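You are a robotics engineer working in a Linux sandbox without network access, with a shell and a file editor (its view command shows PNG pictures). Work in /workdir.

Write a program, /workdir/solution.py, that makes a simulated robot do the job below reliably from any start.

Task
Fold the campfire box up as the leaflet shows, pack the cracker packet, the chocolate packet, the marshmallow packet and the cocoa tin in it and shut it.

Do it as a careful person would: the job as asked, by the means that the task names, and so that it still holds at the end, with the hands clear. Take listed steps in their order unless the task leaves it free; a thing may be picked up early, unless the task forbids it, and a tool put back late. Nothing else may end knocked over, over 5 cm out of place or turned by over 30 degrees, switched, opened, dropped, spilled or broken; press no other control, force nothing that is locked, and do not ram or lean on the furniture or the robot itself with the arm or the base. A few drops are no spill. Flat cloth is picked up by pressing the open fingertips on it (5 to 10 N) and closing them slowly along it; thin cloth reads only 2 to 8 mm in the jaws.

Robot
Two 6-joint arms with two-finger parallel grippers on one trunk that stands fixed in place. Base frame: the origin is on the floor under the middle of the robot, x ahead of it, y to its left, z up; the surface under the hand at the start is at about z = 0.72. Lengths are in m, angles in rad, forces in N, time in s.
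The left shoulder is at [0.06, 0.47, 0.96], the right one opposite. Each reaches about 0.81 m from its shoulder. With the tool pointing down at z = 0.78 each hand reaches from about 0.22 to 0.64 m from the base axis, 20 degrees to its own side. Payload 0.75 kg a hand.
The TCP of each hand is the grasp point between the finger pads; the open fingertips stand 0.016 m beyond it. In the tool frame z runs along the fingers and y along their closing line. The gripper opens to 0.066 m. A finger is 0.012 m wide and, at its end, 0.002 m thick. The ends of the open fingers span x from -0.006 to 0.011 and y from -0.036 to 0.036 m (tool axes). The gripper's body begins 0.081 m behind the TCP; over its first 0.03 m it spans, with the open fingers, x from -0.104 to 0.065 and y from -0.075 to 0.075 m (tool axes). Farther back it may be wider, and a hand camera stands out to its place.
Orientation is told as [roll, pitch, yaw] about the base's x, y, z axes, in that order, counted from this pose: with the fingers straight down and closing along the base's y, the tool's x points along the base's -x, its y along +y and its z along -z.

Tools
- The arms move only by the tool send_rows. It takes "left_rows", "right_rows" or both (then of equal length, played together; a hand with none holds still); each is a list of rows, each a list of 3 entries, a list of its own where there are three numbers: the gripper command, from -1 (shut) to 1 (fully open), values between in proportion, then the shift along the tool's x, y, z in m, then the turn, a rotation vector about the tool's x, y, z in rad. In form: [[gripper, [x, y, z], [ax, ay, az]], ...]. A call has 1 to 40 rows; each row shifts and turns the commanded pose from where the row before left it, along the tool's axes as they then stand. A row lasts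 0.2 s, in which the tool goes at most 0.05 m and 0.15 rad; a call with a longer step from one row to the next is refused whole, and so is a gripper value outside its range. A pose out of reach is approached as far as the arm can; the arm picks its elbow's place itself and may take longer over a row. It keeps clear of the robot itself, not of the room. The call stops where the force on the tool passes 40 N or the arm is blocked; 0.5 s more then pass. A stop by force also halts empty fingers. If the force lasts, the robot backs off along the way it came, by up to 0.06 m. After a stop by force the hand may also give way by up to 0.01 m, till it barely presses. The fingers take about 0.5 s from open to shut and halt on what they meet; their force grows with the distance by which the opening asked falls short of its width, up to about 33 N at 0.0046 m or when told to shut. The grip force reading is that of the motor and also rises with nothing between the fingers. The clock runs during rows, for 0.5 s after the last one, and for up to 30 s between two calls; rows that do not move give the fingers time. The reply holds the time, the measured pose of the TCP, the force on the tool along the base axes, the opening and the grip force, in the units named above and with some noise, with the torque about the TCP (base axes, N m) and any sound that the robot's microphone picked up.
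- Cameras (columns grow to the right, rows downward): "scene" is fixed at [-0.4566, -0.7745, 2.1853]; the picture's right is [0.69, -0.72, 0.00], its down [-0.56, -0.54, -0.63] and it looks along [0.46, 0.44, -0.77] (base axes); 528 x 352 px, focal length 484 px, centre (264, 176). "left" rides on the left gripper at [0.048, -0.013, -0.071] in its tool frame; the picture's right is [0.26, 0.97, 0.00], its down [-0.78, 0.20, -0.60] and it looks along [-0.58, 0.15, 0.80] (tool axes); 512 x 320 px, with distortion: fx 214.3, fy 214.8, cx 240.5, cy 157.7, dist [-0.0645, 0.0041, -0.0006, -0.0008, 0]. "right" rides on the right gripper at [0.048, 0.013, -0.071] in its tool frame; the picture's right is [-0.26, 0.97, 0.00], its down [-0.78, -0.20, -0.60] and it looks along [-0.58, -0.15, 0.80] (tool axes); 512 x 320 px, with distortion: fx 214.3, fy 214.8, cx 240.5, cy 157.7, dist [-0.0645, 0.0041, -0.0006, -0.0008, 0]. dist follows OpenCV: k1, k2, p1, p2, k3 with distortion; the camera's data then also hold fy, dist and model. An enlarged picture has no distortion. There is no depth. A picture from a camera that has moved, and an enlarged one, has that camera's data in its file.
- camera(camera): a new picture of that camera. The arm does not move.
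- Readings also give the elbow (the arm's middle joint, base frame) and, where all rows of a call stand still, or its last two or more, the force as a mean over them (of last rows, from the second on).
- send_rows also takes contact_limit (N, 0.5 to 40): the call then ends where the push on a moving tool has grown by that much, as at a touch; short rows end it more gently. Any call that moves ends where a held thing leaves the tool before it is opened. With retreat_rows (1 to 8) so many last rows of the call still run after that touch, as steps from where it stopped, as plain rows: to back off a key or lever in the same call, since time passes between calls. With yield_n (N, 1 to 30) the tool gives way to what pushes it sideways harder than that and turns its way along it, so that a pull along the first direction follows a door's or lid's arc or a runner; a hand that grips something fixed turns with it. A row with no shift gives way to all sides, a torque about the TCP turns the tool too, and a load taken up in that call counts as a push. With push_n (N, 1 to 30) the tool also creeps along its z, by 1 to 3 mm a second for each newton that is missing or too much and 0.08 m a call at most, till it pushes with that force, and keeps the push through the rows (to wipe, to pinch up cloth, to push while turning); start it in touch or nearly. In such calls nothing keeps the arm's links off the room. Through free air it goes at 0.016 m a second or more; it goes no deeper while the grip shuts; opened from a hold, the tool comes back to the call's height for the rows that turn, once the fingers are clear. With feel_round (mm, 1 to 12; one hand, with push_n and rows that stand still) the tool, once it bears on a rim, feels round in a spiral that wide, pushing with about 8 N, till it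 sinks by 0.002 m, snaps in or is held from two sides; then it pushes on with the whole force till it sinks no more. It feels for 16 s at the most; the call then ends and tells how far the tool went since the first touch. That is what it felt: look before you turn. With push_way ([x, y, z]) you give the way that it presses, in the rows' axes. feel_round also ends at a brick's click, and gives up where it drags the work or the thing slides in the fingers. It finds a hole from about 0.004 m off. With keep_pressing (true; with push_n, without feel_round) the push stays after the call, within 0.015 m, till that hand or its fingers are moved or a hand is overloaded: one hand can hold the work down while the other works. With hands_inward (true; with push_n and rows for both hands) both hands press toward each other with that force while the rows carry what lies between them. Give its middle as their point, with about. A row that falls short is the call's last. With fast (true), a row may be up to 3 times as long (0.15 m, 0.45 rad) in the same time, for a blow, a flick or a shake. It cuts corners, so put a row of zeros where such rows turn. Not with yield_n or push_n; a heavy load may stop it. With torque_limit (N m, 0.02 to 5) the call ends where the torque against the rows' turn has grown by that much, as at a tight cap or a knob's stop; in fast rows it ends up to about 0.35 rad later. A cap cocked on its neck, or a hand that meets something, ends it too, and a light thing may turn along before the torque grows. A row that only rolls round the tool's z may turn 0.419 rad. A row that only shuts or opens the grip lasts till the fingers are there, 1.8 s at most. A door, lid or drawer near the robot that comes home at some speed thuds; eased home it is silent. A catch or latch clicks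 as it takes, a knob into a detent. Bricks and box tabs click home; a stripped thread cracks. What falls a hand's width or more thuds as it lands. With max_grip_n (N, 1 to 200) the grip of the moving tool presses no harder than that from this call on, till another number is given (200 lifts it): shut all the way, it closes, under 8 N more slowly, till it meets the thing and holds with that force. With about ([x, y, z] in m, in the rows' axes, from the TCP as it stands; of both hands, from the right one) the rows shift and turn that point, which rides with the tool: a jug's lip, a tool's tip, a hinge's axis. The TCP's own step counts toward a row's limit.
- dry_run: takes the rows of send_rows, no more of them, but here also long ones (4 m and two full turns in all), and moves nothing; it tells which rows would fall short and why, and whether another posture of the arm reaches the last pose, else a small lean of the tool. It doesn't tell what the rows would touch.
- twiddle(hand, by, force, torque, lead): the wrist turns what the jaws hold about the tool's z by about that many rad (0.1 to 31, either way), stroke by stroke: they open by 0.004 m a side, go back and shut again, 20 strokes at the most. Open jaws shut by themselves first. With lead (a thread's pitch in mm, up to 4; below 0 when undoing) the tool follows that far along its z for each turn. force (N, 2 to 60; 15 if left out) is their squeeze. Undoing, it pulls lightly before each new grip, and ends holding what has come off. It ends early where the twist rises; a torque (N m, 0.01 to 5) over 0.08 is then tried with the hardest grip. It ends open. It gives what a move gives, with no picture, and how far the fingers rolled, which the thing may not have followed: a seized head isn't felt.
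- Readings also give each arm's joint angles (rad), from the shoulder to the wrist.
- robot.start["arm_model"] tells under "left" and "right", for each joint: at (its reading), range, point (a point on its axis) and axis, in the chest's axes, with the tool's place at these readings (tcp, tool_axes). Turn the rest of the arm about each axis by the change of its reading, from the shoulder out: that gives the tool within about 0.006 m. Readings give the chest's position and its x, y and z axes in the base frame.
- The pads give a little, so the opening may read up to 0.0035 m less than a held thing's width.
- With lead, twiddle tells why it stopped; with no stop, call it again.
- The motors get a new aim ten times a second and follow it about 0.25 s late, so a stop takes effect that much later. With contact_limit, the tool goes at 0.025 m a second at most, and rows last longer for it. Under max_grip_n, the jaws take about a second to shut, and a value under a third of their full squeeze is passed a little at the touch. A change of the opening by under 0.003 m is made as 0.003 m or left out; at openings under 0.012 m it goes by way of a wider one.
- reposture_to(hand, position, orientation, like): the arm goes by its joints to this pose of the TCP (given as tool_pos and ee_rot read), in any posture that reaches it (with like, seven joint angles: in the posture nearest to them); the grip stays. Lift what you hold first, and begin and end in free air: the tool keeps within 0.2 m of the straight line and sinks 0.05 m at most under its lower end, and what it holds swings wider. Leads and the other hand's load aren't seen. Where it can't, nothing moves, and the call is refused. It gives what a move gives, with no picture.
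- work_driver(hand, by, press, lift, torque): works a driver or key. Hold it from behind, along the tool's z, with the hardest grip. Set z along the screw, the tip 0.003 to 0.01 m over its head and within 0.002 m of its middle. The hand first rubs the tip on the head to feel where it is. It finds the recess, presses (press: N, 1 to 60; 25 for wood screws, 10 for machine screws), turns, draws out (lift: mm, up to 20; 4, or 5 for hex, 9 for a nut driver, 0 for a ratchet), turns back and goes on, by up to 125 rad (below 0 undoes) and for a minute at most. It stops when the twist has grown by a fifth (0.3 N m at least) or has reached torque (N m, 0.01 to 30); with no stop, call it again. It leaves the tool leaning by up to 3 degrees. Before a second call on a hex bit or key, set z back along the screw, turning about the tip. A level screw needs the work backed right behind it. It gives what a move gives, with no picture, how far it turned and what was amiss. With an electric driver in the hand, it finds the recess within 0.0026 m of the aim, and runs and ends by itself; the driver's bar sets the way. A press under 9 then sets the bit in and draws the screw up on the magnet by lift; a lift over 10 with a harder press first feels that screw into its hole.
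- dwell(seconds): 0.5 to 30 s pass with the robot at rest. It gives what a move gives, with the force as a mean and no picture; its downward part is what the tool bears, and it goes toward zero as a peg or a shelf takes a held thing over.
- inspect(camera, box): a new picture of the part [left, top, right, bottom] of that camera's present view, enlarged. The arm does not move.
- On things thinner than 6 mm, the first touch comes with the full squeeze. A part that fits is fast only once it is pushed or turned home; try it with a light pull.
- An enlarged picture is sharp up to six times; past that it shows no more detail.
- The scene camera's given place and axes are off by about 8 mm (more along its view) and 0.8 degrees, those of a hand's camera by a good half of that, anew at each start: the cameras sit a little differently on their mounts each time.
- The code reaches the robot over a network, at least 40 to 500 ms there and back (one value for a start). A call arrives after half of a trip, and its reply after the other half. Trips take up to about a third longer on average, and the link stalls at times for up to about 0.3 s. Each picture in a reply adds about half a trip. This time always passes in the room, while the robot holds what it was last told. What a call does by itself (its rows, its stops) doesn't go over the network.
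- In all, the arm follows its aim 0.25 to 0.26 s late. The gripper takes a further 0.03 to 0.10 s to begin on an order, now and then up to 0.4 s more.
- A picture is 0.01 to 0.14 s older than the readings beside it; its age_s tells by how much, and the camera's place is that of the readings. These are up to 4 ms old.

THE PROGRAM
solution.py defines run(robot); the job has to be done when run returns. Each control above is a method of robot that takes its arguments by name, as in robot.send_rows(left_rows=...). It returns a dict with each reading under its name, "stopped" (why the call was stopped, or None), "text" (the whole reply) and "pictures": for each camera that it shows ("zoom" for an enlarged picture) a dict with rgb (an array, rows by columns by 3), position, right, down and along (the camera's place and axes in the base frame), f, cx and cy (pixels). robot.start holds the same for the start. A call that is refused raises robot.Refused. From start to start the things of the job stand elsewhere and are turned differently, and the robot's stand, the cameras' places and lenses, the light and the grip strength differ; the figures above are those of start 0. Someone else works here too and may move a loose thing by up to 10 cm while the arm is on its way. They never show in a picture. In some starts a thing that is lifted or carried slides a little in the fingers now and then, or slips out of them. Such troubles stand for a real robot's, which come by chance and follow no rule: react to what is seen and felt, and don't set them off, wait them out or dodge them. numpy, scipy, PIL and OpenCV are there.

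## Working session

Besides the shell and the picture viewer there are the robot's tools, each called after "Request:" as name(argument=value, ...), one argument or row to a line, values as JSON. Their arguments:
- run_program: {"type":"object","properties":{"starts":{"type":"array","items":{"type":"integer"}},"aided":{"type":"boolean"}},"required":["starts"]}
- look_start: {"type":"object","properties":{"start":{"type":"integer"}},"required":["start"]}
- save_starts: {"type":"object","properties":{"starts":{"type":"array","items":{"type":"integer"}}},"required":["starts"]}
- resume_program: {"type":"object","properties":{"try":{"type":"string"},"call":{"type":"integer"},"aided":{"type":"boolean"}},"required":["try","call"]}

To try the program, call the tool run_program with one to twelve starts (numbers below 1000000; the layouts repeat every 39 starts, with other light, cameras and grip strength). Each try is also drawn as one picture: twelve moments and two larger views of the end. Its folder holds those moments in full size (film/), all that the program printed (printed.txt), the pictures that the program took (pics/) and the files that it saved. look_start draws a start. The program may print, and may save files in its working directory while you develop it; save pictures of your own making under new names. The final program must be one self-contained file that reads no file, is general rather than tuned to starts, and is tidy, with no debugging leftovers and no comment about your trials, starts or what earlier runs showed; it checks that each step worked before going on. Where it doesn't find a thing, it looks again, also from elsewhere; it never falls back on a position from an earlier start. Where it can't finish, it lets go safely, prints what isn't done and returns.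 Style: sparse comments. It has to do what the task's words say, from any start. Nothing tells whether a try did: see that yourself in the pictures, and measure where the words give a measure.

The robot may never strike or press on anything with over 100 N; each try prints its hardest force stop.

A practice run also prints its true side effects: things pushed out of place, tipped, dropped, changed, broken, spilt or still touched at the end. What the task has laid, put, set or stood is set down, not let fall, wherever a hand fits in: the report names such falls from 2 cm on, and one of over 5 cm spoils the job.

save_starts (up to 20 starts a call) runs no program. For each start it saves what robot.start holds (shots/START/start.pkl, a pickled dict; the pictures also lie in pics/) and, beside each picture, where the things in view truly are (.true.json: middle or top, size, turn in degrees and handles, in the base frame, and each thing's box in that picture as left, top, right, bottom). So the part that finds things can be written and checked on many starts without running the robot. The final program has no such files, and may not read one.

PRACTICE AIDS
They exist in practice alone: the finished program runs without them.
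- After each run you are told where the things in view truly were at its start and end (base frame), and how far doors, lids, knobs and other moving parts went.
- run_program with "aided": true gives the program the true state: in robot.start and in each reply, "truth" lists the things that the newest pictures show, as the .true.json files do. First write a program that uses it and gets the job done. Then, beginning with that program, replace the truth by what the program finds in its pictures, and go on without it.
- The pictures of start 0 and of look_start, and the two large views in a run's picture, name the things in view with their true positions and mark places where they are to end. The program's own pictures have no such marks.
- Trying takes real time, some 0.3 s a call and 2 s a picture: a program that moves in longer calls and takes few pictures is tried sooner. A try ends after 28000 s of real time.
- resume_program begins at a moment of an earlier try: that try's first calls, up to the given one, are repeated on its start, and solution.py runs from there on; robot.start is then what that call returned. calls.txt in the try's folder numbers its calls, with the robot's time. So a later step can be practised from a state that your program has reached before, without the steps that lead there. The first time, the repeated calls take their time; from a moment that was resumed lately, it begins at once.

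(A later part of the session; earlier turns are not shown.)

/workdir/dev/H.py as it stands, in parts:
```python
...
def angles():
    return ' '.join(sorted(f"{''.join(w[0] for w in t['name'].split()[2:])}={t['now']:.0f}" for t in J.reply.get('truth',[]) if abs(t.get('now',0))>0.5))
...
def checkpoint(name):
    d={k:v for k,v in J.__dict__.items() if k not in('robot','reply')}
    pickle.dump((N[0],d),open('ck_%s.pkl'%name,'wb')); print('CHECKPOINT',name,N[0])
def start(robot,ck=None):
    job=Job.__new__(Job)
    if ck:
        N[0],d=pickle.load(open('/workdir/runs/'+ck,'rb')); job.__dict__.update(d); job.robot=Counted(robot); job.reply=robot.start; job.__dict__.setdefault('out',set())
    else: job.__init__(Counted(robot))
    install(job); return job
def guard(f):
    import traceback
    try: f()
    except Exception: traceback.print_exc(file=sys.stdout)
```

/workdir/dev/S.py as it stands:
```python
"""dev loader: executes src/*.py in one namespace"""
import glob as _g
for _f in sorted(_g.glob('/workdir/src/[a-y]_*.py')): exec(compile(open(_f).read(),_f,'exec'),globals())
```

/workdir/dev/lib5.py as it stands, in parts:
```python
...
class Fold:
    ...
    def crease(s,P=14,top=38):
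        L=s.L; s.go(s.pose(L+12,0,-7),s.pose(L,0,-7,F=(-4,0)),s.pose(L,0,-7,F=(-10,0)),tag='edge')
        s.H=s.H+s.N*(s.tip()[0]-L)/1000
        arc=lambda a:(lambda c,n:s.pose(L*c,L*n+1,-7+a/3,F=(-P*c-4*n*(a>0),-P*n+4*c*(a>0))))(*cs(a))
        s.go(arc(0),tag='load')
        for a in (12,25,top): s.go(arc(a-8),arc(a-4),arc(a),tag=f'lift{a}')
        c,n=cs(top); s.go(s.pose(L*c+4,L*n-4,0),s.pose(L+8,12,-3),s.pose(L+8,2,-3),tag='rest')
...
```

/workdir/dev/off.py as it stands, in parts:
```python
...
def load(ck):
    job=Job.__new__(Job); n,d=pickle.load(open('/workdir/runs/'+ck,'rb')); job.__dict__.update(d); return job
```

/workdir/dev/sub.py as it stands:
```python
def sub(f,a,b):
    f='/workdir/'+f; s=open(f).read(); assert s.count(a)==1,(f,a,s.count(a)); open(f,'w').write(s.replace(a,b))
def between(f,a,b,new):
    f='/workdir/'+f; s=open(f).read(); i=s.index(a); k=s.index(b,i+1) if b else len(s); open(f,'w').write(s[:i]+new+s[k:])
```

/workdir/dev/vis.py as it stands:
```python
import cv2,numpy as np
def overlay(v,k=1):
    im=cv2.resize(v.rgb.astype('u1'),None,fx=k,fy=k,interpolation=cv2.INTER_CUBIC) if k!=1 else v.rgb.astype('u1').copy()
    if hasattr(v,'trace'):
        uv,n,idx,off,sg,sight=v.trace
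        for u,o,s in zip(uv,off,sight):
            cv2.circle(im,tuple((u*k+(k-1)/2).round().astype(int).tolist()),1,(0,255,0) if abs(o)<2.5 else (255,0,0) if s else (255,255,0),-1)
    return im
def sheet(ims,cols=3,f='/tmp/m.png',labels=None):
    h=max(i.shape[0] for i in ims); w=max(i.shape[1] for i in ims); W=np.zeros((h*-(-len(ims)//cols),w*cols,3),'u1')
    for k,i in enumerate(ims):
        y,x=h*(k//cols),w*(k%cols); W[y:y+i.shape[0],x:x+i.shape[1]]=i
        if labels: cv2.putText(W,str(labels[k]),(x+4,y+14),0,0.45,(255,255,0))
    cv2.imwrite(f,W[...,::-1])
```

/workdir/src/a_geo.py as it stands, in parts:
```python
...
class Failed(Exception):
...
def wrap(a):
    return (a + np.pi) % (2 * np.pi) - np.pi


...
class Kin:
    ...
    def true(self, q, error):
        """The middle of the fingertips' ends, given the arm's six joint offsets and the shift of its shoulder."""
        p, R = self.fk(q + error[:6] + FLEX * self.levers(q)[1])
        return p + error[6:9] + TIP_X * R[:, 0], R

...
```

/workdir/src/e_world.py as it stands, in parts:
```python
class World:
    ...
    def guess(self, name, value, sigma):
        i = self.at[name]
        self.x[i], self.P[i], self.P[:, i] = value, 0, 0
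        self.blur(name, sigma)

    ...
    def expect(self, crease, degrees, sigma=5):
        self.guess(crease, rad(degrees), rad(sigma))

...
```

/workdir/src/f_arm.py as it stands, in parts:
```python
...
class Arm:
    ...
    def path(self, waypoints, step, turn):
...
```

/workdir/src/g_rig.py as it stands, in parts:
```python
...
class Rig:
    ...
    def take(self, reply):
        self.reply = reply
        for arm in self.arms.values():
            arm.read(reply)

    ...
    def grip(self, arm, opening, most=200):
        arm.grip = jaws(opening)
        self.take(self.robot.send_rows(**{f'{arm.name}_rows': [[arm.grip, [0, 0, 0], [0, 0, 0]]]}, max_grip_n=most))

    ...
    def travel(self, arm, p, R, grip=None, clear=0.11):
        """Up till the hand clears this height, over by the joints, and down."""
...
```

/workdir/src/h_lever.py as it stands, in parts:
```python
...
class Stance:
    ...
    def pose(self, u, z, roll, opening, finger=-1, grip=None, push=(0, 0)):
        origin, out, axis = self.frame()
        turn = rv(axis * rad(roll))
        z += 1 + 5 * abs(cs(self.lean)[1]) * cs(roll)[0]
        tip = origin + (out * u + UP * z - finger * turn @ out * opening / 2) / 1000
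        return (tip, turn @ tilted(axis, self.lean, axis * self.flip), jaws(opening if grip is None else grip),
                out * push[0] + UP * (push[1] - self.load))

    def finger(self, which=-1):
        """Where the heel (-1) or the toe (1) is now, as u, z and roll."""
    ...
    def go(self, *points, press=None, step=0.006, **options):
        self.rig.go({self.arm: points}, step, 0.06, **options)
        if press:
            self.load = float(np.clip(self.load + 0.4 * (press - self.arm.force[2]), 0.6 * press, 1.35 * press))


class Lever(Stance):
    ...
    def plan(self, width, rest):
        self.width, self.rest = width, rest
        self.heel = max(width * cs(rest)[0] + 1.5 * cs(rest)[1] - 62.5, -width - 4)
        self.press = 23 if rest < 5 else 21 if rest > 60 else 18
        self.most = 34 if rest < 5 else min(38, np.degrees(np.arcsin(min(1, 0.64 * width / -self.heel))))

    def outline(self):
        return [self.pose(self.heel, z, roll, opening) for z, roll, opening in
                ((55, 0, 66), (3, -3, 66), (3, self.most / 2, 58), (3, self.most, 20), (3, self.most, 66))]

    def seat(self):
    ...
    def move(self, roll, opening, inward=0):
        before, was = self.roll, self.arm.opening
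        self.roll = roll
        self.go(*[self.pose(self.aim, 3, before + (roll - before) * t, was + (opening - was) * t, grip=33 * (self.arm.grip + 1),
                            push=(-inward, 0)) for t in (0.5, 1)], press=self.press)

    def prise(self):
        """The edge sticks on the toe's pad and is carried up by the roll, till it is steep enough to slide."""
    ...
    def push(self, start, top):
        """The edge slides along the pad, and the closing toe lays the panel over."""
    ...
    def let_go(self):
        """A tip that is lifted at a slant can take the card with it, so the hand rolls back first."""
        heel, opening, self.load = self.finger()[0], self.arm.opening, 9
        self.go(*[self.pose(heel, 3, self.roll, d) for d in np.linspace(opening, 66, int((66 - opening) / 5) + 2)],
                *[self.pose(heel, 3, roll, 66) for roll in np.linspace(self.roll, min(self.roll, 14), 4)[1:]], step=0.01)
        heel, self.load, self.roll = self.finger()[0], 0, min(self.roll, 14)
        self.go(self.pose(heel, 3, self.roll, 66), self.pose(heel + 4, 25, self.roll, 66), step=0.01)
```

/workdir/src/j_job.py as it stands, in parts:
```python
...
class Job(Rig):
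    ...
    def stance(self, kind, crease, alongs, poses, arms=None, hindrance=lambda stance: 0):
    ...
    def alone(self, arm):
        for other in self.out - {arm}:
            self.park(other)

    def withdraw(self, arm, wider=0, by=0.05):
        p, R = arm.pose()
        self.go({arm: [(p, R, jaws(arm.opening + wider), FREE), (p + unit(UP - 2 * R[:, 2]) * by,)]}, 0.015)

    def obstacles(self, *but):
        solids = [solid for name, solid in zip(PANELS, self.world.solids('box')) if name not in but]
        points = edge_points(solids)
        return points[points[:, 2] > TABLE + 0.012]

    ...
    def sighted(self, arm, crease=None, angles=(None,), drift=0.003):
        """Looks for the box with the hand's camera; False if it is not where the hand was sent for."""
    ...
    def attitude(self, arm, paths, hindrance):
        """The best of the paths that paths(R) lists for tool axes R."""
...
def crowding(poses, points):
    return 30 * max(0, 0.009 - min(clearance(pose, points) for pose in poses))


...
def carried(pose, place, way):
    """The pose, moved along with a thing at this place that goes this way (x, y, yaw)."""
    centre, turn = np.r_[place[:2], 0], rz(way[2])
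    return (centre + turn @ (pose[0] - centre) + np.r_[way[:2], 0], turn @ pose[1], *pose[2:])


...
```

View /workdir/start0/pics/000_scene.png

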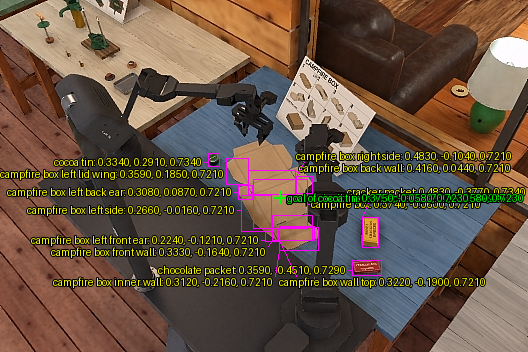

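```bash
cd /workdir; ls runs | tail -15; ls pics | head; ls runs/060_start2 runs/060_start2/film; dev/o 060_start2 | tail -90; cat shots/2/pics/*scene.true.json 2>/dev/null | head -c 3000
```

```text
046_start2
047_start2
048_start2
049_start2
050_start2
051_start2
052_start2
053_start2
054_start2
055_start2
056_start2
057_start2
058_start2
059_start2
060_start2
runs/060_start2:
calls.txt
ck_s1.pkl
ck_sh.pkl
film
film.png
out.txt
ov
pics
printed.txt
solution.py

runs/060_start2/film:
00_89s.png
01_100s.png
02_121s.png
03_135s.png
04_150s.png
05_184s.png
06_205s.png
07_246s.png
08_278s.png
09_310s.png
10_369s.png
11_393s.png
#126 274 withdraw r[-116 29 76] e[-0.6 -1.5 -1.2] F[0 0 -4] o27 ls=68 b[-1 -16 2]  
  VIEW 127 right ok n85 0.90 ls=67 | ls=68 b[2 -0 0]
CHECKPOINT sh 127
#128 278 travel:fold r[-82 0 62] e[0.9 0.3 -0.8] F[1 1 3] o66 ls=68 b[2 -0 0]  
  VIEW 129 right ok n108 1.00 ls=68 | ls=68 b[4 -1 -0]
#130 279 fold r[-81 -0 56] e[1.3 -0.4 0.0] F[1 2 2] o66 ls=68 b[4 -1 -0]  
#131 282 seat r A[-42.3 8.4 0.1] B[23.7 8.5] o66.0 S0 F[1 -3 2] T0.11 ls=68 b[4 -1 -0]  
#132 282 seat r A[-42.9 3.8 -0.2] B[22.9 3.6] o65.8 S0 F[2 -4 8] T-0.16 ls=68 b[5 1 -0]  
#133 284 seat r A[-42.6 3.5 -0.1] B[23.2 3.4] o65.8 S0 F[3 -4 25] T-0.81 ls=68 b[5 1 -0]  
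#134 286 move r A[-43.1 3.7 19.1] B[18.0 24.8] o64.6 S0 F[5 -8 25] T-0.86 ls=77 b[5 1 -0]  
#135 grip A[-43.0 3.6] B[18.0 24.9] o64.6 S0 Fz25 ls=77 b[6 1 -0] 
#136 288 move r A[-43.3 4.1 29.0] B[12.6 35.1] o64.0 S0 F[7 -9 25] T-0.85 ls=84 b[6 1 -0]  
#137 grip A[-43.4 4.1] B[12.5 35.1] o64.0 S0 Fz26 ls=84 b[6 1 -0] 
#138 291 move r A[-43.5 4.1 37.6] B[6.5 42.6] o63.1 S0 F[10 -9 26] T-0.83 ls=90 b[6 1 -0]  
#139 grip A[-43.3 4.0] B[2.9 39.5] o58.3 S0 Fz24 ls=96 b[6 1 -0] 
#140 293 move r A[-43.3 4.1 37.9] B[2.7 39.9] o58.3 S0 F[10 -10 25] T-0.63 ls=96 b[6 1 -0]  
#141 grip A[-43.0 4.2] B[-2.8 35.1] o50.7 S0 Fz22 ls=105 b[6 1 -0] 
#142 296 move r A[-44.0 4.0 37.9] B[-4.6 34.7] o49.9 S0 F[15 -11 26] T-0.48 ls=106 b[6 2 -0]  
#143 grip A[-44.4 4.0] B[-10.8 29.7] o42.3 S0 Fz22 ls=114 b[6 2 -0] 
#144 299 move r A[-44.6 4.0 37.5] B[-11.3 29.6] o42.0 S0 F[14 -10 26] T-0.43 ls=115 b[6 2 -0]  
#145 grip A[-44.6 4.1] B[-17.3 24.8] o34.3 S0 Fz21 ls=125 b[6 2 -0] 
#146 301 move r A[-44.8 4.0 37.7] B[-18.0 24.7] o33.8 S0 F[14 -10 25] T-0.49 ls=126 b[6 2 -0]  
#147 grip A[-43.4 4.1] B[-21.8 20.7] o27.3 S0 Fz21 lbe=-4 lfe=-4 ls=136 b[7 2 -0] 
#148 304 move r A[-44.1 4.2 37.6] B[-22.7 20.7] o27.1 S0 F[16 -11 27] T-0.43 lbe=-4 lfe=-4 ls=136 b[8 3 -0]  
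#149 grip A[-42.6 4.7] B[-25.4 18.0] o21.7 S9 Fz23 lbe=-14 lfe=-13 ls=143 b[8 3 -0] 
#150 307 move r A[-41.3 5.8 38.1] B[-25.0 18.5] o20.6 S3 F[-3 4 4] T-0.01 lbe=-19 lfe=-19 ls=143 b[9 3 -0] ERR stopped in row 2 (right hand): the held thing left the tool; the commanded pose is now th
#151 308 withdraw r[-34 3 64] e[2.6 1.4 6.1] F[0 0 -4] o66 lbe=-4 lfe=-4 ls=82 b[26 9 1]  
#152 310 travel:fold r[-33 3 100] e[3.9 1.7 6.7] F[3 3 -6] o66 lbe=-4 lfe=-4 ls=82 b[26 9 1]  
#154 314 travel:fold r[-69 1 63] e[1.7 0.7 0.2] F[1 1 3] o66 lbe=-4 lfe=-4 ls=82 b[26 9 1]  
  VIEW 155 right ok n124 0.99 ls=83 | lbe=-4 lfe=-4 ls=82 b[5 -1 0]
#156 317 travel:fold r[-68 -55 63] e[1.9 -0.4 -0.1] F[1 1 3] o66 lbe=-4 lfe=-4 ls=82 b[5 -1 0]  
  VIEW 157 right ok n141 1.00 ls=82 | lbe=-4 lfe=-4 ls=82 b[5 -0 -0]
#158 319 fold r[-70 -55 56] e[0.8 0.1 0.2] F[1 1 3] o66 lbe=-4 lfe=-4 ls=82 b[5 -0 -0]  
#159 321 seat r A[-54.5 8.5 0.1] B[11.5 8.6] o66.0 S0 F[2 -2 2] T0.06 lbe=-4 lfe=-4 ls=82 b[5 -0 -0]  
#160 322 seat r A[-54.4 3.5 0.1] B[11.4 3.7] o65.8 S0 F[2 -4 6] T-0.03 lbe=-4 lfe=-4 ls=82 b[5 -0 -0]  
#161 324 seat r A[-54.8 3.2 -0.2] B[11.2 3.0] o66.0 S0 F[2 -1 21] T-0.86 lbe=-4 lfe=-4 ls=82 b[5 1 -0]  
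#162 327 move r A[-55.4 3.9 33.5] B[-2.5 38.9] o63.4 S0 F[10 -8 28] T-0.88 lbe=-4 lfe=-4 ls=102 b[5 1 -0]  
#163 grip A[-55.4 3.9] B[-2.6 39.0] o63.4 S0 Fz28 lbe=-4 lfe=-4 ls=102 b[5 1 -0] 
#164 329 move r A[-55.8 3.7 35.3] B[-3.8 40.6] o63.8 S0 F[9 -8 25] T-0.86 lbe=-4 lfe=-4 ls=102 b[5 1 -0]  
#165 grip A[-55.7 3.8] B[-3.8 40.6] o63.6 S0 Fz26 lbe=-4 lfe=-4 ls=102 b[5 1 -0] 
#166 331 move r A[-55.7 3.5 36.0] B[-4.9 40.4] o62.8 S0 F[12 -11 30] T-0.81 lbe=-4 lfe=-4 ls=104 b[5 1 -0]  
#167 grip A[-55.6 3.7] B[-9.7 36.7] o56.5 S0 Fz25 lbe=-4 lfe=-4 ls=110 b[5 1 -0] 
#168 333 move r A[-57.8 3.8 35.9] B[-12.7 36.4] o55.6 S0 F[16 -9 27] T-0.60 lbe=-4 lfe=-4 ls=112 b[7 1 -0]  
#169 grip A[-57.7 3.8] B[-22.0 29.3] o43.9 S0 Fz22 lbe=-4 lfe=-4 ls=127 b[7 1 -0] 
#170 336 move r A[-57.8 3.8 36.0] B[-22.7 29.2] o43.3 S0 F[14 -8 24] T-0.53 lbe=-4 lfe=-4 ls=128 b[7 1 -0]  
#171 grip A[-57.7 3.9] B[-26.0 26.5] o38.9 S0 Fz19 lbe=-4 lfe=-4 ls=135 b[7 1 -0] 
#172 337 move r A[-57.8 3.7 35.9] B[-26.9 26.1] o38.2 S0 F[16 -8 26] T-0.52 lbe=-5 lfe=-5 ls=136 b[7 1 -0]  
#173 grip A[-57.1 4.0] B[-31.0 22.7] o32.1 S2 Fz20 lbe=-19 lfe=-19 ls=144 b[8 2 -0] 
#174 340 move r A[-58.0 3.8 35.7] B[-32.3 22.3] o31.6 S1 F[17 -9 27] T-0.49 lbe=-23 lfe=-23 ls=145 b[9 2 -0]  
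#175 grip A[-56.7 4.2] B[-37.6 18.1] o23.6 S6 Fz24 lbe=-27 lfe=-27 ls=146 b[17 5 2] 
#176 345 let_go r A[-59.4 3.8 13.8] B[4.2 19.4] o65.5 S0 F[-6 5 8] T-0.03 lbe=-10 lfe=-10 ls=85 b[20 6 2]  
#177 347 let_go r A[-56.7 22.9 14.0] B[7.3 38.9] o66.0 S0 F[-7 5 -5] T0.02 lbe=-10 lfe=-10 ls=85 b[20 6 2]  
#178 349 travel:fold r[-69 -54 63] e[1.3 0.9 0.4] F[1 1 2] o66 lbe=-10 lfe=-10 ls=85 b[20 6 2]  
  VIEW 179 right ok n146 0.92 ls=97 | lbe=-10 lfe=-10 ls=85 b[6 0 0]
CHECKPOINT s1 179
#180 354 travel:fold r[112 -31 29] e[-0.6 -1.1 -2.3] F[-8 -5 2] o66 lfe=-10 ls=85 b[6 0 0]  
  VIEW 181 right ok n97 0.99 ls=97 | lfe=-10 ls=85 b[1 -4 0]
#182 355 fold r[114 -30 32] e[1.7 0.2 0.3] F[-13 -9 2] o66 lfe=-10 ls=85 b[1 -4 0]  
#183 357 seat r A[-6.4 25.2 -1.9] B[59.5 23.1] o66.0 S0 F[-27 17 8] T0.59 lfe=-10 ls=85 b[1 -4 0]  
#184 358 seat r A[-15.5 4.3 -3.4] B[50.2 0.4] o65.8 S0 F[16 -9 -3] T-0.30 lfe=-10 ls=85 b[1 -4 0]  
#185 360 seat r A[-15.5 2.5 -2.6] B[50.4 -0.5] o66.0 S0 F[15 -9 26] T0.30 lfe=-10 ls=85 b[1 -4 0]  
#186 361 move r A[-15.7 2.9 -2.7] B[50.2 -0.3] o66.0 S0 F[2 -0 22] T0.51 lfe=-10 ls=85 b[1 -4 0]  
#187 grip A[-12.6 2.7] B[46.4 -0.3] o59.1 S1 Fz22 lfe=-10 ls=85 b[-1 -5 0] 
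#188 363 move r A[-13.7 2.4 -2.6] B[45.2 -0.3] o58.9 S0 F[15 -7 22] T0.02 lfe=-10 ls=85 b[-2 -5 -1]  
#189 grip A[-12.6 2.5] B[44.5 -0.2] o57.1 S10 Fz21 lfe=-10 ls=85 b[-2 -5 -1] 
#190 371 move r A[-13.5 2.8 9.9] B[42.0 12.4] o56.4 S11 F[15 -8 23] T-1.32 lfe=-10 ls=85 rs=15 b[-2 -5 -1]  
#191 grip A[-13.8 2.8] B[41.7 12.4] o56.3 S11 Fz22 lfe=-10 ls=85 rs=15 b[-2 -5 -1] 
#192 378 move r A[-13.9 3.1 18.5] B[38.7 20.7] o55.5 S12 F[12 -7 25] T-1.24 lfe=-10 ls=85 rs=25 b[-3 -5 -1]  
#193 grip A[-14.0 3.1] B[38.6 20.9] o55.5 S12 Fz24 lfe=-10 ls=85 rs=25 b[-3 -5 -1] 
#194 386 move r A[-12.1 3.5 27.0] B[34.3 27.1] o52.0 S7 F[9 -6 21] T-0.71 lbe=-10 lfe=-10 ls=85 rs=32 b[-4 -5 -1]  
#195 grip A[-10.4 3.5] B[29.0 23.3] o44.1 S0 Fz21 lbe=-10 lfe=-10 ls=85 rs=12 b[-5 -5 -1] 
#196 391 let_go r A[-9.9 3.1 13.5] B[53.8 18.4] o65.5 S0 F[-10 8 16] T-0.35 lfe=-10 ls=85 rs=12 b[-5 -4 -1]  
#197 393 let_go r A[-3.9 25.1 14.0] B[59.6 41.0] o65.5 S0 F[1 -0 -4] T0.13 lfe=-10 ls=85 rs=12 b[-4 -4 -1]  
Traceback (most recent call last):
  File "/workdir/dev/H.py", line 75, in guard
    try: f()
         ~^^
  File "solution.py", line 4, in <lambda>
    j=start(robot,'042_start2/ck_drag.pkl'); j.unsure|=set(j.arms.values()); j.out=set(j.arms.values()); guard(lambda:job(j))
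                                                                                                                      ~~~^^^
  File "solution.py", line 9, in job
    j.fold(('side',1),85); checkpoint('s2')
    ~~~~~~^^^^^^^^^^^^^^^
  File "/workdir/src/j_job.py", line 102, in fold
    lever = self.stance(Lever, crease, alongs, poses, None, lambda lever: crowding(lever.outline(), card))
  File "/workdir/src/j_job.py", line 50, in stance
    return roomiest(options, hindrance)
  File "/workdir/src/h_lever.py", line 16, in roomiest
    raise Failed('no pose within reach')
S.Failed: no pose within reach
{"time_s": 0.0, "things": [{"name": "campfire box", "centre": [0.41, -0.009, 0.721], "size": [0.183, 0.173, 0.003], "yaw": -7.0, "tilt": 0, "foot_top_z": [0.72, 0.723], "box": [216, 176, 299, 232]}, {"name": "cracker packet", "centre": [0.58, -0.298, 0.734], "size": [0.105, 0.054, 0.028], "yaw": 128.0, "tilt": 0, "foot_top_z": [0.72, 0.748], "box": [348, 236, 402, 277]}, {"name": "campfire box inside", "top": [0.411, -0.008, 0.723], "size": [0.156, 0.136], "yaw": -7.0}, {"name": "chocolate packet", "centre": [0.45, -0.364, 0.729], "size": [0.09, 0.04, 0.018], "yaw": -122.0, "tilt": 0, "foot_top_z": [0.72, 0.738], "box": [332, 279, 353, 324]}, {"name": "marshmallow packet", "centre": [0.596, 0.399, 0.734], "size": [0.058, 0.052, 0.028], "yaw": -98.0, "tilt": 0, "foot_top_z": [0.72, 0.748]}, {"name": "cocoa tin", "centre": [0.402, 0.413, 0.734], "size": [0.045, 0.045, 0.028], "yaw": 51.0, "tilt": 0, "foot_top_z": [0.72, 0.748], "box": [203, 122, 212, 132]}, {"name": "campfire box lid flap", "centre": [0.448, 0.309, 0.721], "handles": [[0.449, 0.322, 0.721]], "moves": "turns", "axis": [0.99, -0.12, 0.0], "pivot": [0.445, 0.288, 0.721], "now": 0.0, "shut_open": [90.0, 0.0], "box":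 [205, 135, 236, 147]}, {"name": "campfire box lid", "centre": [0.436, 0.207, 0.721], "moves": "turns", "axis": [0.99, -0.12, 0.0], "pivot": [0.426, 0.126, 0.721], "now": 0.0, "shut_open": [90.0, 0.0], "box": [203, 140, 271, 177]}, {"name": "campfire box left lid wing", "centre": [0.331, 0.223, 0.721], "handles": [[0.317, 0.236, 0.721]], "moves": "turns", "axis": [0.12, 0.99, 0.0], "pivot": [0.349, 0.218, 0.721], "now": 0.0, "shut_open": [90.0, 0.0], "box": [192, 148, 213, 177]}, {"name": "campfire box left front ear", "centre": [0.282, -0.107, 0.721], "handles": [[0.289, -0.131, 0.721]], "moves": "turns", "axis": [-0.99, 0.12, 0.0], "pivot": [0.284, -0.078, 0.721], "now": -0.0, "shut_open": [90.0, 0.0], "box": [211, 231, 235, 253]}, {"name": "campfire box right lid wing", "centre": [0.542, 0.198, 0.721], "handles": [[0.558, 0.208, 0.721]], "moves": "turns", "axis": [-0.12, -0.99, 0.0], "pivot": [0.522, 0.197, 0.721], "now": 0.0, "shut_open": [90.0, 0.0], "box": [256, 140, 278, 166]}, {"name": "campfire box wall top", "centre": [0.394, -0.149, 0.721], "moves": "turns", "axis": [-0.99, 0.12, 0.0], "pivot": [0.395, -0.145, 0.721], "now": -0.0, "shut_open": [90.0, 0.0], "box": [237, 230, 307, 248]}, {"name": "campfire box front wall", "centre": [0.398, -0.12, 0.721], "moves": "turns", "axis": [-0.99, 0.12, 0.0], "pivot": [0.4, -0.095, 0.721], "now": -0.0, "shut_open": [90.0, 0.0], "box": [230, 216, 308, 247]}, {"name": "campfire box inner wall", "centre": [0.391, -0.176, 0.721], "handles": [[0.389, -0.193, 0.721]], "moves": "turns", "axis": [-0.99, 0.12, 0.0], "pivot": [0.394, -0.152, 0.721], "now": -0.0, "shut_open": [90.0, 0.0], "box": [237, 232, 314, 264]}, {"name": "campfire box back wall", "centre": [0.423, 0.102, 0.721], "moves": "turns", "axis": [0.99, -0.12, 0.0], "pivo
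```

```bash
cd /workdir
cat > solution.py <<'E'
import sys,os; sys.path.insert(0,'/workdir/dev')
import H
from H import *
def run(robot):
    j=start(robot,'060_start2/ck_sh.pkl'); guard(lambda:job(j))
def job(j):
    c=('side',-1); w=j.world
    for hold in (0,2,6):
        def poses(l):
            l.plan(50.2,70); return l.outline()
        l=j.stance(Lever,c,(0,),poses); l.plan(50.2,70)
        j.travel(l.arm,*l.pose(l.heel,62,0,66)[:3],clear=0.07)
        j.sighted(l.arm,c,range(60,100,10),0.008)
        l.seat(); l.push(70,134)
        t=time.time()
        for k in range(hold):
            j.take(j.robot.dwell(seconds=30)); print('NOTE dwell',H.angles(),time.time()-t)
        l.let_go(); j.take(j.robot.dwell(seconds=5)); print('NOTE rest',H.angles())
    j.take(j.robot.dwell(seconds=30)); print('NOTE rest',H.angles())
E
python3 -c "
import json
d=json.load(open('shots/2/pics/000_scene.true.json'))
for t in d['things']:
    if 'pivot' in t: print(t['name'],t.get('handles'),t['shut_open'])
print([k for k in d])"
```

```text
campfire box lid flap [[0.449, 0.322, 0.721]] [90.0, 0.0]
campfire box lid None [90.0, 0.0]
campfire box left lid wing [[0.317, 0.236, 0.721]] [90.0, 0.0]
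campfire box left front ear [[0.289, -0.131, 0.721]] [90.0, 0.0]
campfire box right lid wing [[0.558, 0.208, 0.721]] [90.0, 0.0]
campfire box wall top None [90.0, 0.0]
campfire box front wall None [90.0, 0.0]
campfire box inner wall [[0.389, -0.193, 0.721]] [90.0, 0.0]
campfire box back wall None [90.0, 0.0]
campfire box left side None [90.0, 0.0]
['time_s', 'things']
```

Request:
resume_program(
  try="060_start2",
  call=127,
  aided=true,
)

```text
start 2: the program ran to its end; ended at 667 s after 72 calls; force stops 0; side effects: none; picture: runs/061_start2/film.png
truly, at the start (base frame, m): campfire box middle [0.41, -0.009, 0.721], turned -7.0 degrees; cracker packet middle [0.58, -0.298, 0.734], turned 128.0 degrees; campfire box inside top [0.411, -0.008, 0.723], turned -7.0 degrees; chocolate packet middle [0.45, -0.364, 0.729], turned -122.0 degrees; marshmallow packet middle [0.596, 0.399, 0.734], turned -98.0 degrees; cocoa tin middle [0.402, 0.413, 0.734], turned 51.0 degrees; campfire box lid flap middle [0.448, 0.309, 0.721], turned to 0.0 degrees (shut 90.0, open 0.0); campfire box lid middle [0.436, 0.207, 0.721], turned to 0.0 degrees (shut 90.0, open 0.0); campfire box left lid wing middle [0.331, 0.223, 0.721], turned to 0.0 degrees (shut 90.0, open 0.0); campfire box left front ear middle [0.282, -0.107, 0.721], turned to -0.0 degrees (shut 90.0, open 0.0); campfire box right lid wing middle [0.542, 0.198, 0.721], turned to 0.0 degrees (shut 90.0, open 0.0); campfire box wall top middle [0.394, -0.149, 0.721], turned to -0.0 degrees (shut 90.0, open 0.0); campfire box front wall middle [0.398, -0.12, 0.721], turned to -0.0 degrees (shut 90.0, open 0.0); campfire box inner wall middle [0.391, -0.176, 0.721], turned to -0.0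 degrees (shut 90.0, open 0.0); campfire box back wall middle [0.423, 0.102, 0.721], turned to -0.0 degrees (shut 90.0, open 0.0); campfire box left side middle [0.295, 0.004, 0.721], turned to 0.0 degrees (shut 90.0, open 0.0)
truly, at the end (base frame, m): campfire box middle [0.426, -0.107, 0.722], turned -3.0 degrees; cracker packet middle [0.58, -0.298, 0.734], turned 128.0 degrees; campfire box inside top [0.426, -0.106, 0.723], turned -3.0 degrees; chocolate packet middle [0.45, -0.364, 0.729], turned -122.0 degrees; marshmallow packet middle [0.596, 0.399, 0.734], turned -98.0 degrees; cocoa tin middle [0.402, 0.413, 0.734], turned 51.0 degrees; campfire box left side middle [0.331, -0.102, 0.746], turned to 81.9 degrees (shut 90.0, open 0.0); campfire box left front ear middle [0.325, -0.215, 0.746], turned to -0.5 degrees (shut 90.0, open 0.0); campfire box front wall middle [0.42, -0.219, 0.722], turned to 0.1 degrees (shut 90.0, open 0.0); campfire box back wall middle [0.432, 0.004, 0.722], turned to 0.0 degrees (shut 90.0, open 0.0); campfire box wall top middle [0.419, -0.247, 0.722], turned to -0.0 degrees (shut 90.0, open 0.0); campfire box inner wall middle [0.417, -0.275, 0.722], turned to -0.0 degrees (shut 90.0, open 0.0); campfire box right side middle [0.542, -0.113, 0.722], turned to 0.0 degrees (shut 90.0, open 0.0); campfire box right front ear middle [0.536, -0.226, 0.722], turned to 0.0 degrees (shut 90.0, open 0.0); campfire box right back ear middle [0.548, -0.002, 0.722], turned to 0.5 degrees (shut 90.0, open 0.0); campfire box left lid wing middle [0.331, 0.12, 0.722], turned to 0.0 degrees (shut 90.0, open 0.0)
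truly, parts that move: campfire box lid flap turns from 90 (shut) to 0 (open) degrees: 0 at the start, 0 to 0 on the way, 0 at the end; campfire box lid turns from 90 (shut) to 0 (open) degrees: 0 at the start, -0.1 to 0 on the way, -0 at the end; campfire box left lid wing turns from 90 (shut) to 0 (open) degrees: 0 at the start, 0 to 0 on the way, 0 at the end; campfire box left front ear turns from 90 (shut) to 0 (open) degrees: -0 at the start, -6.2 to -0 on the way, -0.5 at the end; campfire box right lid wing turns from 90 (shut) to 0 (open) degrees: 0 at the start, 0 to 0 on the way, 0 at the end; campfire box wall top turns from 90 (shut) to 0 (open) degrees: -0 at the start, -0 to -0 on the way, -0 at the end; campfire box front wall turns from 90 (shut) to 0 (open) degrees: -0 at the start, -0 to 0.1 on the way, 0.1 at the end; campfire box inner wall turns from 90 (shut) to 0 (open) degrees: -0 at the start, -0 to -0 on the way, -0 at the end
```

```bash
cd /workdir; dev/ov
```

```text
  VIEW 129 right ok n109 1.00 ls=68 | ls=68 b[3 -1 -0]
#145 grip A[-48.5 4.0] B[-22.4 23.7] o32.7 S0 Fz20 ls=132 b[7 2 -0] 
NOTE rest ls=72
  VIEW 150 right ok n110 1.00 ls=72 | ls=72 b[5 -3 -0]
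NOTE dwell lbe=-1 lfe=-1 ls=133 39.65190577507019
NOTE dwell lbe=-1 lfe=-1 ls=133 79.22219705581665
NOTE rest lbe=-1 lfe=-1 ls=78
  VIEW 173 right ok n63 0.94 ls=77 | lbe=-1 lfe=-1 ls=78 b[3 0 0]
NOTE dwell lbe=-6 lfe=-6 ls=138 41.34168195724487
NOTE dwell lbe=-6 lfe=-6 ls=138 81.112957239151
NOTE dwell lbe=-6 lfe=-6 ls=138 118.34332633018494
NOTE dwell lbe=-6 lfe=-6 ls=138 158.0290560722351
NOTE dwell lbe=-6 lfe=-6 ls=138 197.96642589569092
NOTE dwell lbe=-6 lfe=-6 ls=138 238.36618995666504
NOTE rest ls=82
NOTE rest ls=82
```

```bash
cd /workdir
dev/o | sed -n 30,62p; cat runs/061_start2/calls.txt | head -5
```

```text
#157 grip A[-45.1 4.1] B[8.9 38.3] o63.9 S0 Fz25 ls=89 b[5 -3 -0] 
#158 326 move r A[-45.5 3.9 37.3] B[4.6 42.0] o63.0 S0 F[10 -11 28] T-0.81 ls=92 b[5 -3 -0]  
#159 grip A[-45.0 4.0] B[0.6 38.7] o57.3 S0 Fz24 ls=99 b[5 -3 -0] 
#160 328 move r A[-45.1 4.1 37.7] B[-0.3 38.6] o56.5 S0 F[11 -11 25] T-0.63 ls=100 b[5 -3 -0]  
#161 grip A[-45.1 4.1] B[-7.0 33.5] o48.1 S0 Fz22 ls=110 b[5 -3 -0] 
#162 330 move r A[-45.7 4.1 37.7] B[-8.1 33.1] o47.5 S0 F[15 -10 28] T-0.49 ls=111 b[6 -2 -0]  
#163 grip A[-45.6 4.1] B[-15.2 27.2] o38.2 S0 Fz21 ls=121 b[7 -2 -0] 
#164 333 move r A[-46.1 4.0 37.5] B[-16.1 27.1] o37.9 S0 F[16 -10 27] T-0.46 ls=122 b[7 -2 -0]  
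#165 grip A[-46.0 4.0] B[-21.6 22.5] o30.6 S0 Fz23 lbe=-1 lfe=-1 ls=134 b[7 -2 -0] 
NOTE dwell lbe=-1 lfe=-1 ls=133 39.65190577507019
NOTE dwell lbe=-1 lfe=-1 ls=133 79.22219705581665
#168 400 let_go r A[-50.4 3.8 13.5] B[13.3 19.2] o65.5 S0 F[-5 7 8] T-0.07 lbe=-1 lfe=-1 ls=78 b[12 -1 -0]  
#169 402 let_go r A[-46.4 22.8 14.1] B[17.6 38.9] o66.0 S0 F[-5 6 -5] T0.02 lbe=-1 lfe=-1 ls=78 b[12 -1 -0]  
NOTE rest lbe=-1 lfe=-1 ls=78
#172 419 travel:job r[-80 -0 63] e[0.4 -0.4 0.1] F[1 2 2] o66 lbe=-1 lfe=-1 ls=78 b[12 -1 -0]  
  VIEW 173 right ok n63 0.94 ls=77 | lbe=-1 lfe=-1 ls=78 b[3 0 0]
#174 422 seat r A[-44.2 8.3 0.1] B[21.8 8.4] o66.0 S0 F[4 -6 4] T0.02 lbe=-1 lfe=-1 ls=78 b[3 0 0]  
#175 423 seat r A[-44.3 3.9 0.0] B[21.5 4.0] o65.8 S0 F[4 -7 5] T-0.05 lbe=-1 lfe=-1 ls=78 b[3 0 0]  
#176 425 seat r A[-44.4 3.3 -0.3] B[21.1 3.0] o65.5 S0 F[-0 4 27] T-0.68 lbe=-1 lfe=-1 ls=78 b[3 0 0]  
#177 426 seat r A[-44.5 3.4 -0.3] B[21.5 3.1] o66.0 S0 F[2 -2 21] T-0.71 lbe=-1 lfe=-1 ls=78 b[3 0 0]  
#178 428 move r A[-45.0 4.0 21.6] B[15.3 27.8] o64.8 S0 F[6 -4 23] T-0.81 lbe=-1 lfe=-1 ls=83 b[3 0 0]  
#179 grip A[-44.9 4.0] B[15.3 27.9] o64.8 S0 Fz22 lbe=-1 lfe=-1 ls=83 b[3 0 0] 
#180 430 move r A[-45.3 4.1 32.3] B[8.8 38.2] o64.0 S0 F[6 -8 25] T-0.79 lbe=-1 lfe=-1 ls=90 b[3 0 0]  
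#181 grip A[-45.4 4.1] B[8.6 38.3] o64.0 S0 Fz24 lbe=-1 lfe=-1 ls=90 b[3 0 0] 
#182 432 move r A[-45.7 4.0 37.2] B[4.8 42.3] o63.4 S0 F[8 -8 26] T-0.84 lbe=-1 lfe=-1 ls=94 b[3 0 0]  
#183 grip A[-45.0 3.9] B[1.0 38.9] o57.8 S0 Fz23 lbe=-1 lfe=-1 ls=100 b[3 0 0] 
#184 434 move r A[-45.2 4.1 37.8] B[-0.2 38.9] o56.9 S0 F[10 -10 25] T-0.64 lbe=-1 lfe=-1 ls=101 b[3 0 0]  
#185 grip A[-45.0 4.1] B[-6.6 33.5] o48.4 S0 Fz22 lbe=-1 lfe=-1 ls=111 b[3 0 0] 
#186 437 move r A[-45.0 3.9 37.8] B[-7.6 32.9] o47.3 S0 F[10 -5 26] T-0.04 lbe=-1 lfe=-1 ls=112 b[3 0 0]  
#187 grip A[-45.0 4.3] B[-13.9 27.8] o39.0 S0 Fz21 lbe=-1 lfe=-1 ls=123 b[4 1 0] 
#188 440 move r A[-45.1 4.3 37.4] B[-14.5 27.6] o38.5 S0 F[15 -11 26] T-0.45 lbe=-1 lfe=-1 ls=123 b[4 1 0]  
#189 grip A[-45.1 4.1] B[-20.9 22.4] o30.3 S0 Fz20 lbe=-4 lfe=-4 ls=137 b[4 1 0] 
NOTE dwell lbe=-6 lfe=-6 ls=138 41.34168195724487
1 3.8 s send_rows
2 7.7 s send_rows
3 7.8 s inspect
4 9.0 s inspect
5 13.8 s send_rows
```

```bash
cd /workdir; cat > /tmp/e.py <<'E'
import sys; sys.path.insert(0,'/workdir/dev')
from sub import *
between('src/h_lever.py','    def push(self, start, top):','    def let_go(self):','''    def push(self, start, top):
        """The edge slides along the pad, and the closing toe lays the panel over."""
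        for angle in np.linspace(start, top, int((top - start) / 11) + 2)[1:]:
            h, roll = -self.finger()[0], np.clip(angle - 58, min(self.roll, 20), self.most)
            c, s = cs(angle - roll)
            edge, tip = self.width * c + 1.5 * s + h * cs(roll)[0], (h * cs(angle)[1] + 1.5 * cs(angle)[0] + 1.5) / s
            opening = np.clip(edge if c > 0.05 else min(edge, tip), max(12, self.arm.opening - 11), 66)
            self.move(roll, opening)
            self.rig.grip(self.arm, opening, 14)
            if opening < 12.5 or self.arm.opening > opening + 1 and angle > 120:
                break

    def flatten(self, press, seconds):
        """The toe alone bears down on the panel, so that the crease takes a set."""
        for roll in (30, 22, 16, 14):
            u, z, _ = self.finger(1)
            self.go(self.pose(u - 2, z - 3, roll, self.arm.opening, 1, 33 * (self.arm.grip + 1), (-2, 0)), press=press)
        self.rig.take(self.rig.robot.dwell(seconds=seconds))
        self.roll = 14

    def work(self, top, press=0):
        self.seat()
        start = self.prise() if self.rest < 33 else self.rest
        if start:
            self.push(start, top)
            if press and self.finger(1)[0] < -0.35 * self.width:
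                self.flatten(press, 20)
        self.let_go()

''')
between('src/j_job.py','    def fold(self, crease, enough):','    def attitude(self','''    def lever(self, crease):
        width, alongs = FOLDS[kind_of(crease)][:2]
        card = self.obstacles(crease, *children(crease))

        def poses(lever):
            lever.plan(width, self.world.angle(crease))
            return lever.outline()

        return self.stance(Lever, crease, alongs, poses, None, lambda lever: crowding(lever.outline(), card))

    def fold(self, crease, enough, station=None):
        width, _, top, press = FOLDS[kind_of(crease)]
        world, angles, drift = self.world, [self.world.angle(crease)], 0.003
        for _ in range(12):
            if station is not None:
                self.shift(station, 2)
            lever = self.lever(crease)
            arm = lever.arm
            self.alone(arm)
            self.travel(arm, *lever.pose(lever.heel, 30 if angles[-1] < 5 else 62, 0, 66)[:3], clear=0.07)
            if not self.sighted(arm, crease, angles, drift):
                continue
            angle = world.angle(crease)
            if angle > enough:
                return
            try:
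                lever.plan(width, angle)
                lever.go(lever.pose(lever.heel, 30 if angle < 5 else 55, 0, 66), step=0.02)
                lever.work(top, press)
                drift = 0.008
            except Stopped:
                self.withdraw(arm, 66)
                drift = 0.025
            angles = range(max(0, int(angle) - 8), 110, 12)
            world.expect(crease, min(angle + 20, 90))
            for ear in children(crease) * (kind_of(crease) == 'side' and angle > 25):
                world.expect(ear, -6, 6)
        raise Failed(f'cannot fold {crease}')

    def shift(self, goal, slack=1):
        """Slides the box to the goal by one of its standing sides."""
        world, width = self.world, FOLDS['side'][0]
        grasp = lambda s, r, opening, grip=None: s.pose(*np.multiply(cs(s.angle), r), s.angle - 90, opening, 0, grip)
        for _ in range(6):
            start = world['box']
            way = np.r_[goal[:2] - start[:2], wrap(goal[2] - start[2])]
            if (np.abs(way) < np.multiply((0.008, 0.015, 0.04), slack)).all():
                return
            options, slack = [], 1
            for side in (side for side in SIDES if world.angle(side) > 45):
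                for part in (1, 0.6, 0.3):
                    def poses(s):
                        s.angle, s.part, s.side = world.angle(side), part, side
                        return [grasp(s, width + 25, 30)] + [carried(grasp(s, width - 16, 30), start, way * part * t) for t in (0, 0.5, 1)]
                    try:
                        options.append(self.stance(Stance, side, FOLDS['side'][1], poses))
                        break
                    except Failed:
                        pass
            if not options:
                return
            s = max(options, key=lambda s: s.part - abs(s.lean) / 200)
            self.alone(s.arm)
            self.travel(s.arm, *grasp(s, width + 25, 30)[:3], clear=0.06)
            if not self.sighted(s.arm, s.side, range(int(s.angle) - 12, 100, 12), 0.005):
                continue
            way += (start - world['box']) / s.part
            start, s.angle = world['box'], min(world.angle(s.side) + 6, 91)
            held = grasp(s, width - 16, 30, 0)
            s.go(grasp(s, width + 20, 30), grasp(s, width - 16, 30), step=0.01)
            s.go(held, max_grip_n=20)
            lifted = (held[0] + UP * 0.003, *held[1:])
            s.go(*[carried(lifted, start, way * s.part * t) for t in np.linspace(0, 1, 6)], carried(held, start, way * s.part), step=0.012)
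            self.withdraw(s.arm, 25, 0.045)
            world.guess('box', start + way * s.part, 0.004)
            self.sighted(s.arm, drift=0.012)

''')
between('src/j_job.py',"FOLDS = {",None,'''def kind_of(crease):
    return crease[0] if isinstance(crease, tuple) else crease


def children(crease):
    return [name for name, panel in PANELS.items() if panel[1] == crease]


SIDES = ('side', -1), ('side', 1)
FOLDS = {'top': (54.4, (0,), 90, 0), 'side': (50.2, (0, 30, -30, 55, -55), 139, 26),
         'wing': (42, (235, 260, 210), 145, 16), 'flap': (42, (0, 30, -30), 145, 16)}
''')
E
python3 /tmp/e.py; cat > solution.py <<'E'
import sys,os; sys.path.insert(0,'/workdir/dev')
import H
from H import *
def run(robot):
    j=start(robot,'060_start2/ck_sh.pkl'); guard(lambda:job(j))
def job(j):
    st=np.array([0.395,-0.115,0])
    j.fold(('side',-1),83,st); checkpoint('s1')
    j.fold(('side',1),83,st); checkpoint('s2')
E
sed -i 's/ \/ let_go \/ \&\& prev ~ \/ move | grip \// \/ let_go \/ \&\& prev !~ \/ let_go \//' dev/ov; sed -i "s/prev ~ \/ move | grip \//prev !~ \/ let_go \//" dev/ov; cat dev/ov; python3 -c "import sys; sys.path.insert(0,'dev'); import S"
```

```text
#!/bin/bash
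# views, checkpoints, errors and the line before each let_go
/workdir/dev/o $1 | awk '/ let_go / && prev !~ / let_go /{print prev} /VIEW|CHECK|ERR|Error|Failed|File|NOTE/{print} {prev=$0}'
```

Request:
resume_program(
  try="060_start2",
  call=127,
  aided=true,
)

```text
start 2: the program ran to its end; ended at 642 s after 187 calls; force stops 0; side effects: none; picture: runs/062_start2/film.png
truly, at the start (base frame, m): campfire box middle [0.41, -0.009, 0.721], turned -7.0 degrees; cracker packet middle [0.58, -0.298, 0.734], turned 128.0 degrees; campfire box inside top [0.411, -0.008, 0.723], turned -7.0 degrees; chocolate packet middle [0.45, -0.364, 0.729], turned -122.0 degrees; marshmallow packet middle [0.596, 0.399, 0.734], turned -98.0 degrees; cocoa tin middle [0.402, 0.413, 0.734], turned 51.0 degrees; campfire box lid flap middle [0.448, 0.309, 0.721], turned to 0.0 degrees (shut 90.0, open 0.0); campfire box lid middle [0.436, 0.207, 0.721], turned to 0.0 degrees (shut 90.0, open 0.0); campfire box left lid wing middle [0.331, 0.223, 0.721], turned to 0.0 degrees (shut 90.0, open 0.0); campfire box left front ear middle [0.282, -0.107, 0.721], turned to -0.0 degrees (shut 90.0, open 0.0); campfire box right lid wing middle [0.542, 0.198, 0.721], turned to 0.0 degrees (shut 90.0, open 0.0); campfire box wall top middle [0.394, -0.149, 0.721], turned to -0.0 degrees (shut 90.0, open 0.0); campfire box front wall middle [0.398, -0.12, 0.721], turned to -0.0 degrees (shut 90.0, open 0.0); campfire box inner wall middle [0.391, -0.176, 0.721], turned to -0.0 degrees (shut 90.0, open 0.0); campfire box back wall middle [0.423, 0.102, 0.721], turned to -0.0 degrees (shut 90.0, open 0.0); campfire box left side middle [0.295, 0.004, 0.721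], turned to 0.0 degrees (shut 90.0, open 0.0)
truly, at the end (base frame, m): campfire box middle [0.372, -0.116, 0.722], turned -2.0 degrees; cracker packet middle [0.58, -0.298, 0.734], turned 128.0 degrees; campfire box inside top [0.372, -0.115, 0.723], turned -2.0 degrees; chocolate packet middle [0.45, -0.364, 0.729], turned -122.0 degrees; marshmallow packet middle [0.596, 0.399, 0.734], turned -98.0 degrees; cocoa tin middle [0.402, 0.413, 0.734], turned 51.0 degrees; campfire box right side middle [0.464, -0.12, 0.747], turned to 87.8 degrees (shut 90.0, open 0.0); campfire box right back ear middle [0.475, -0.01, 0.746], turned to -12.2 degrees (shut 90.0, open 0.0); campfire box right front ear middle [0.465, -0.232, 0.746], turned to -11.9 degrees (shut 90.0, open 0.0); campfire box back wall middle [0.376, -0.005, 0.721], turned to -0.0 degrees (shut 90.0, open 0.0); campfire box front wall middle [0.367, -0.228, 0.722], turned to 0.0 degrees (shut 90.0, open 0.0); campfire box left side middle [0.281, -0.113, 0.747], turned to 91.2 degrees (shut 90.0, open 0.0); campfire box wall top middle [0.366, -0.257, 0.722], turned to -0.0 degrees (shut 90.0, open 0.0); campfire box right lid wing middle [0.487, 0.1, 0.722], turned to 0.2 degrees (shut 90.0, open 0.0); campfire box left back ear middle [0.267, -0.007, 0.747], turned to -40.3 degrees (shut 90.0, open 0.0); campfire box inner wall middle [0.365, -0.284, 0.722], turned to -0.0 degrees (shut 90.0, open 0.0)
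truly, parts that move: campfire box lid flap turns from 90 (shut) to 0 (open) degrees: 0 at the start, 0 to 0 on the way, 0 at the end; campfire box lid turns from 90 (shut) to 0 (open) degrees: 0 at the start, 0 to 0 on the way, 0 at the end; campfire box left lid wing turns from 90 (shut) to 0 (open) degrees: 0 at the start, 0 to 0 on the way, 0 at the end; campfire box left front ear turns from 90 (shut) to 0 (open) degrees: -0 at the start, -71.5 to -0 on the way, -39.8 at the end; campfire box right lid wing turns from 90 (shut) to 0 (open) degrees: 0 at the start, 0 to 0.2 on the way, 0.2 at the end; campfire box wall top turns from 90 (shut) to 0 (open) degrees: -0 at the start, -0 to -0 on the way, -0 at the end; campfire box front wall turns from 90 (shut) to 0 (open) degrees: -0 at the start, -0 to 0.1 on the way, 0 at the end; campfire box inner wall turns from 90 (shut) to 0 (open) degrees: -0 at the start, -0 to -0 on the way, -0 at the end
```

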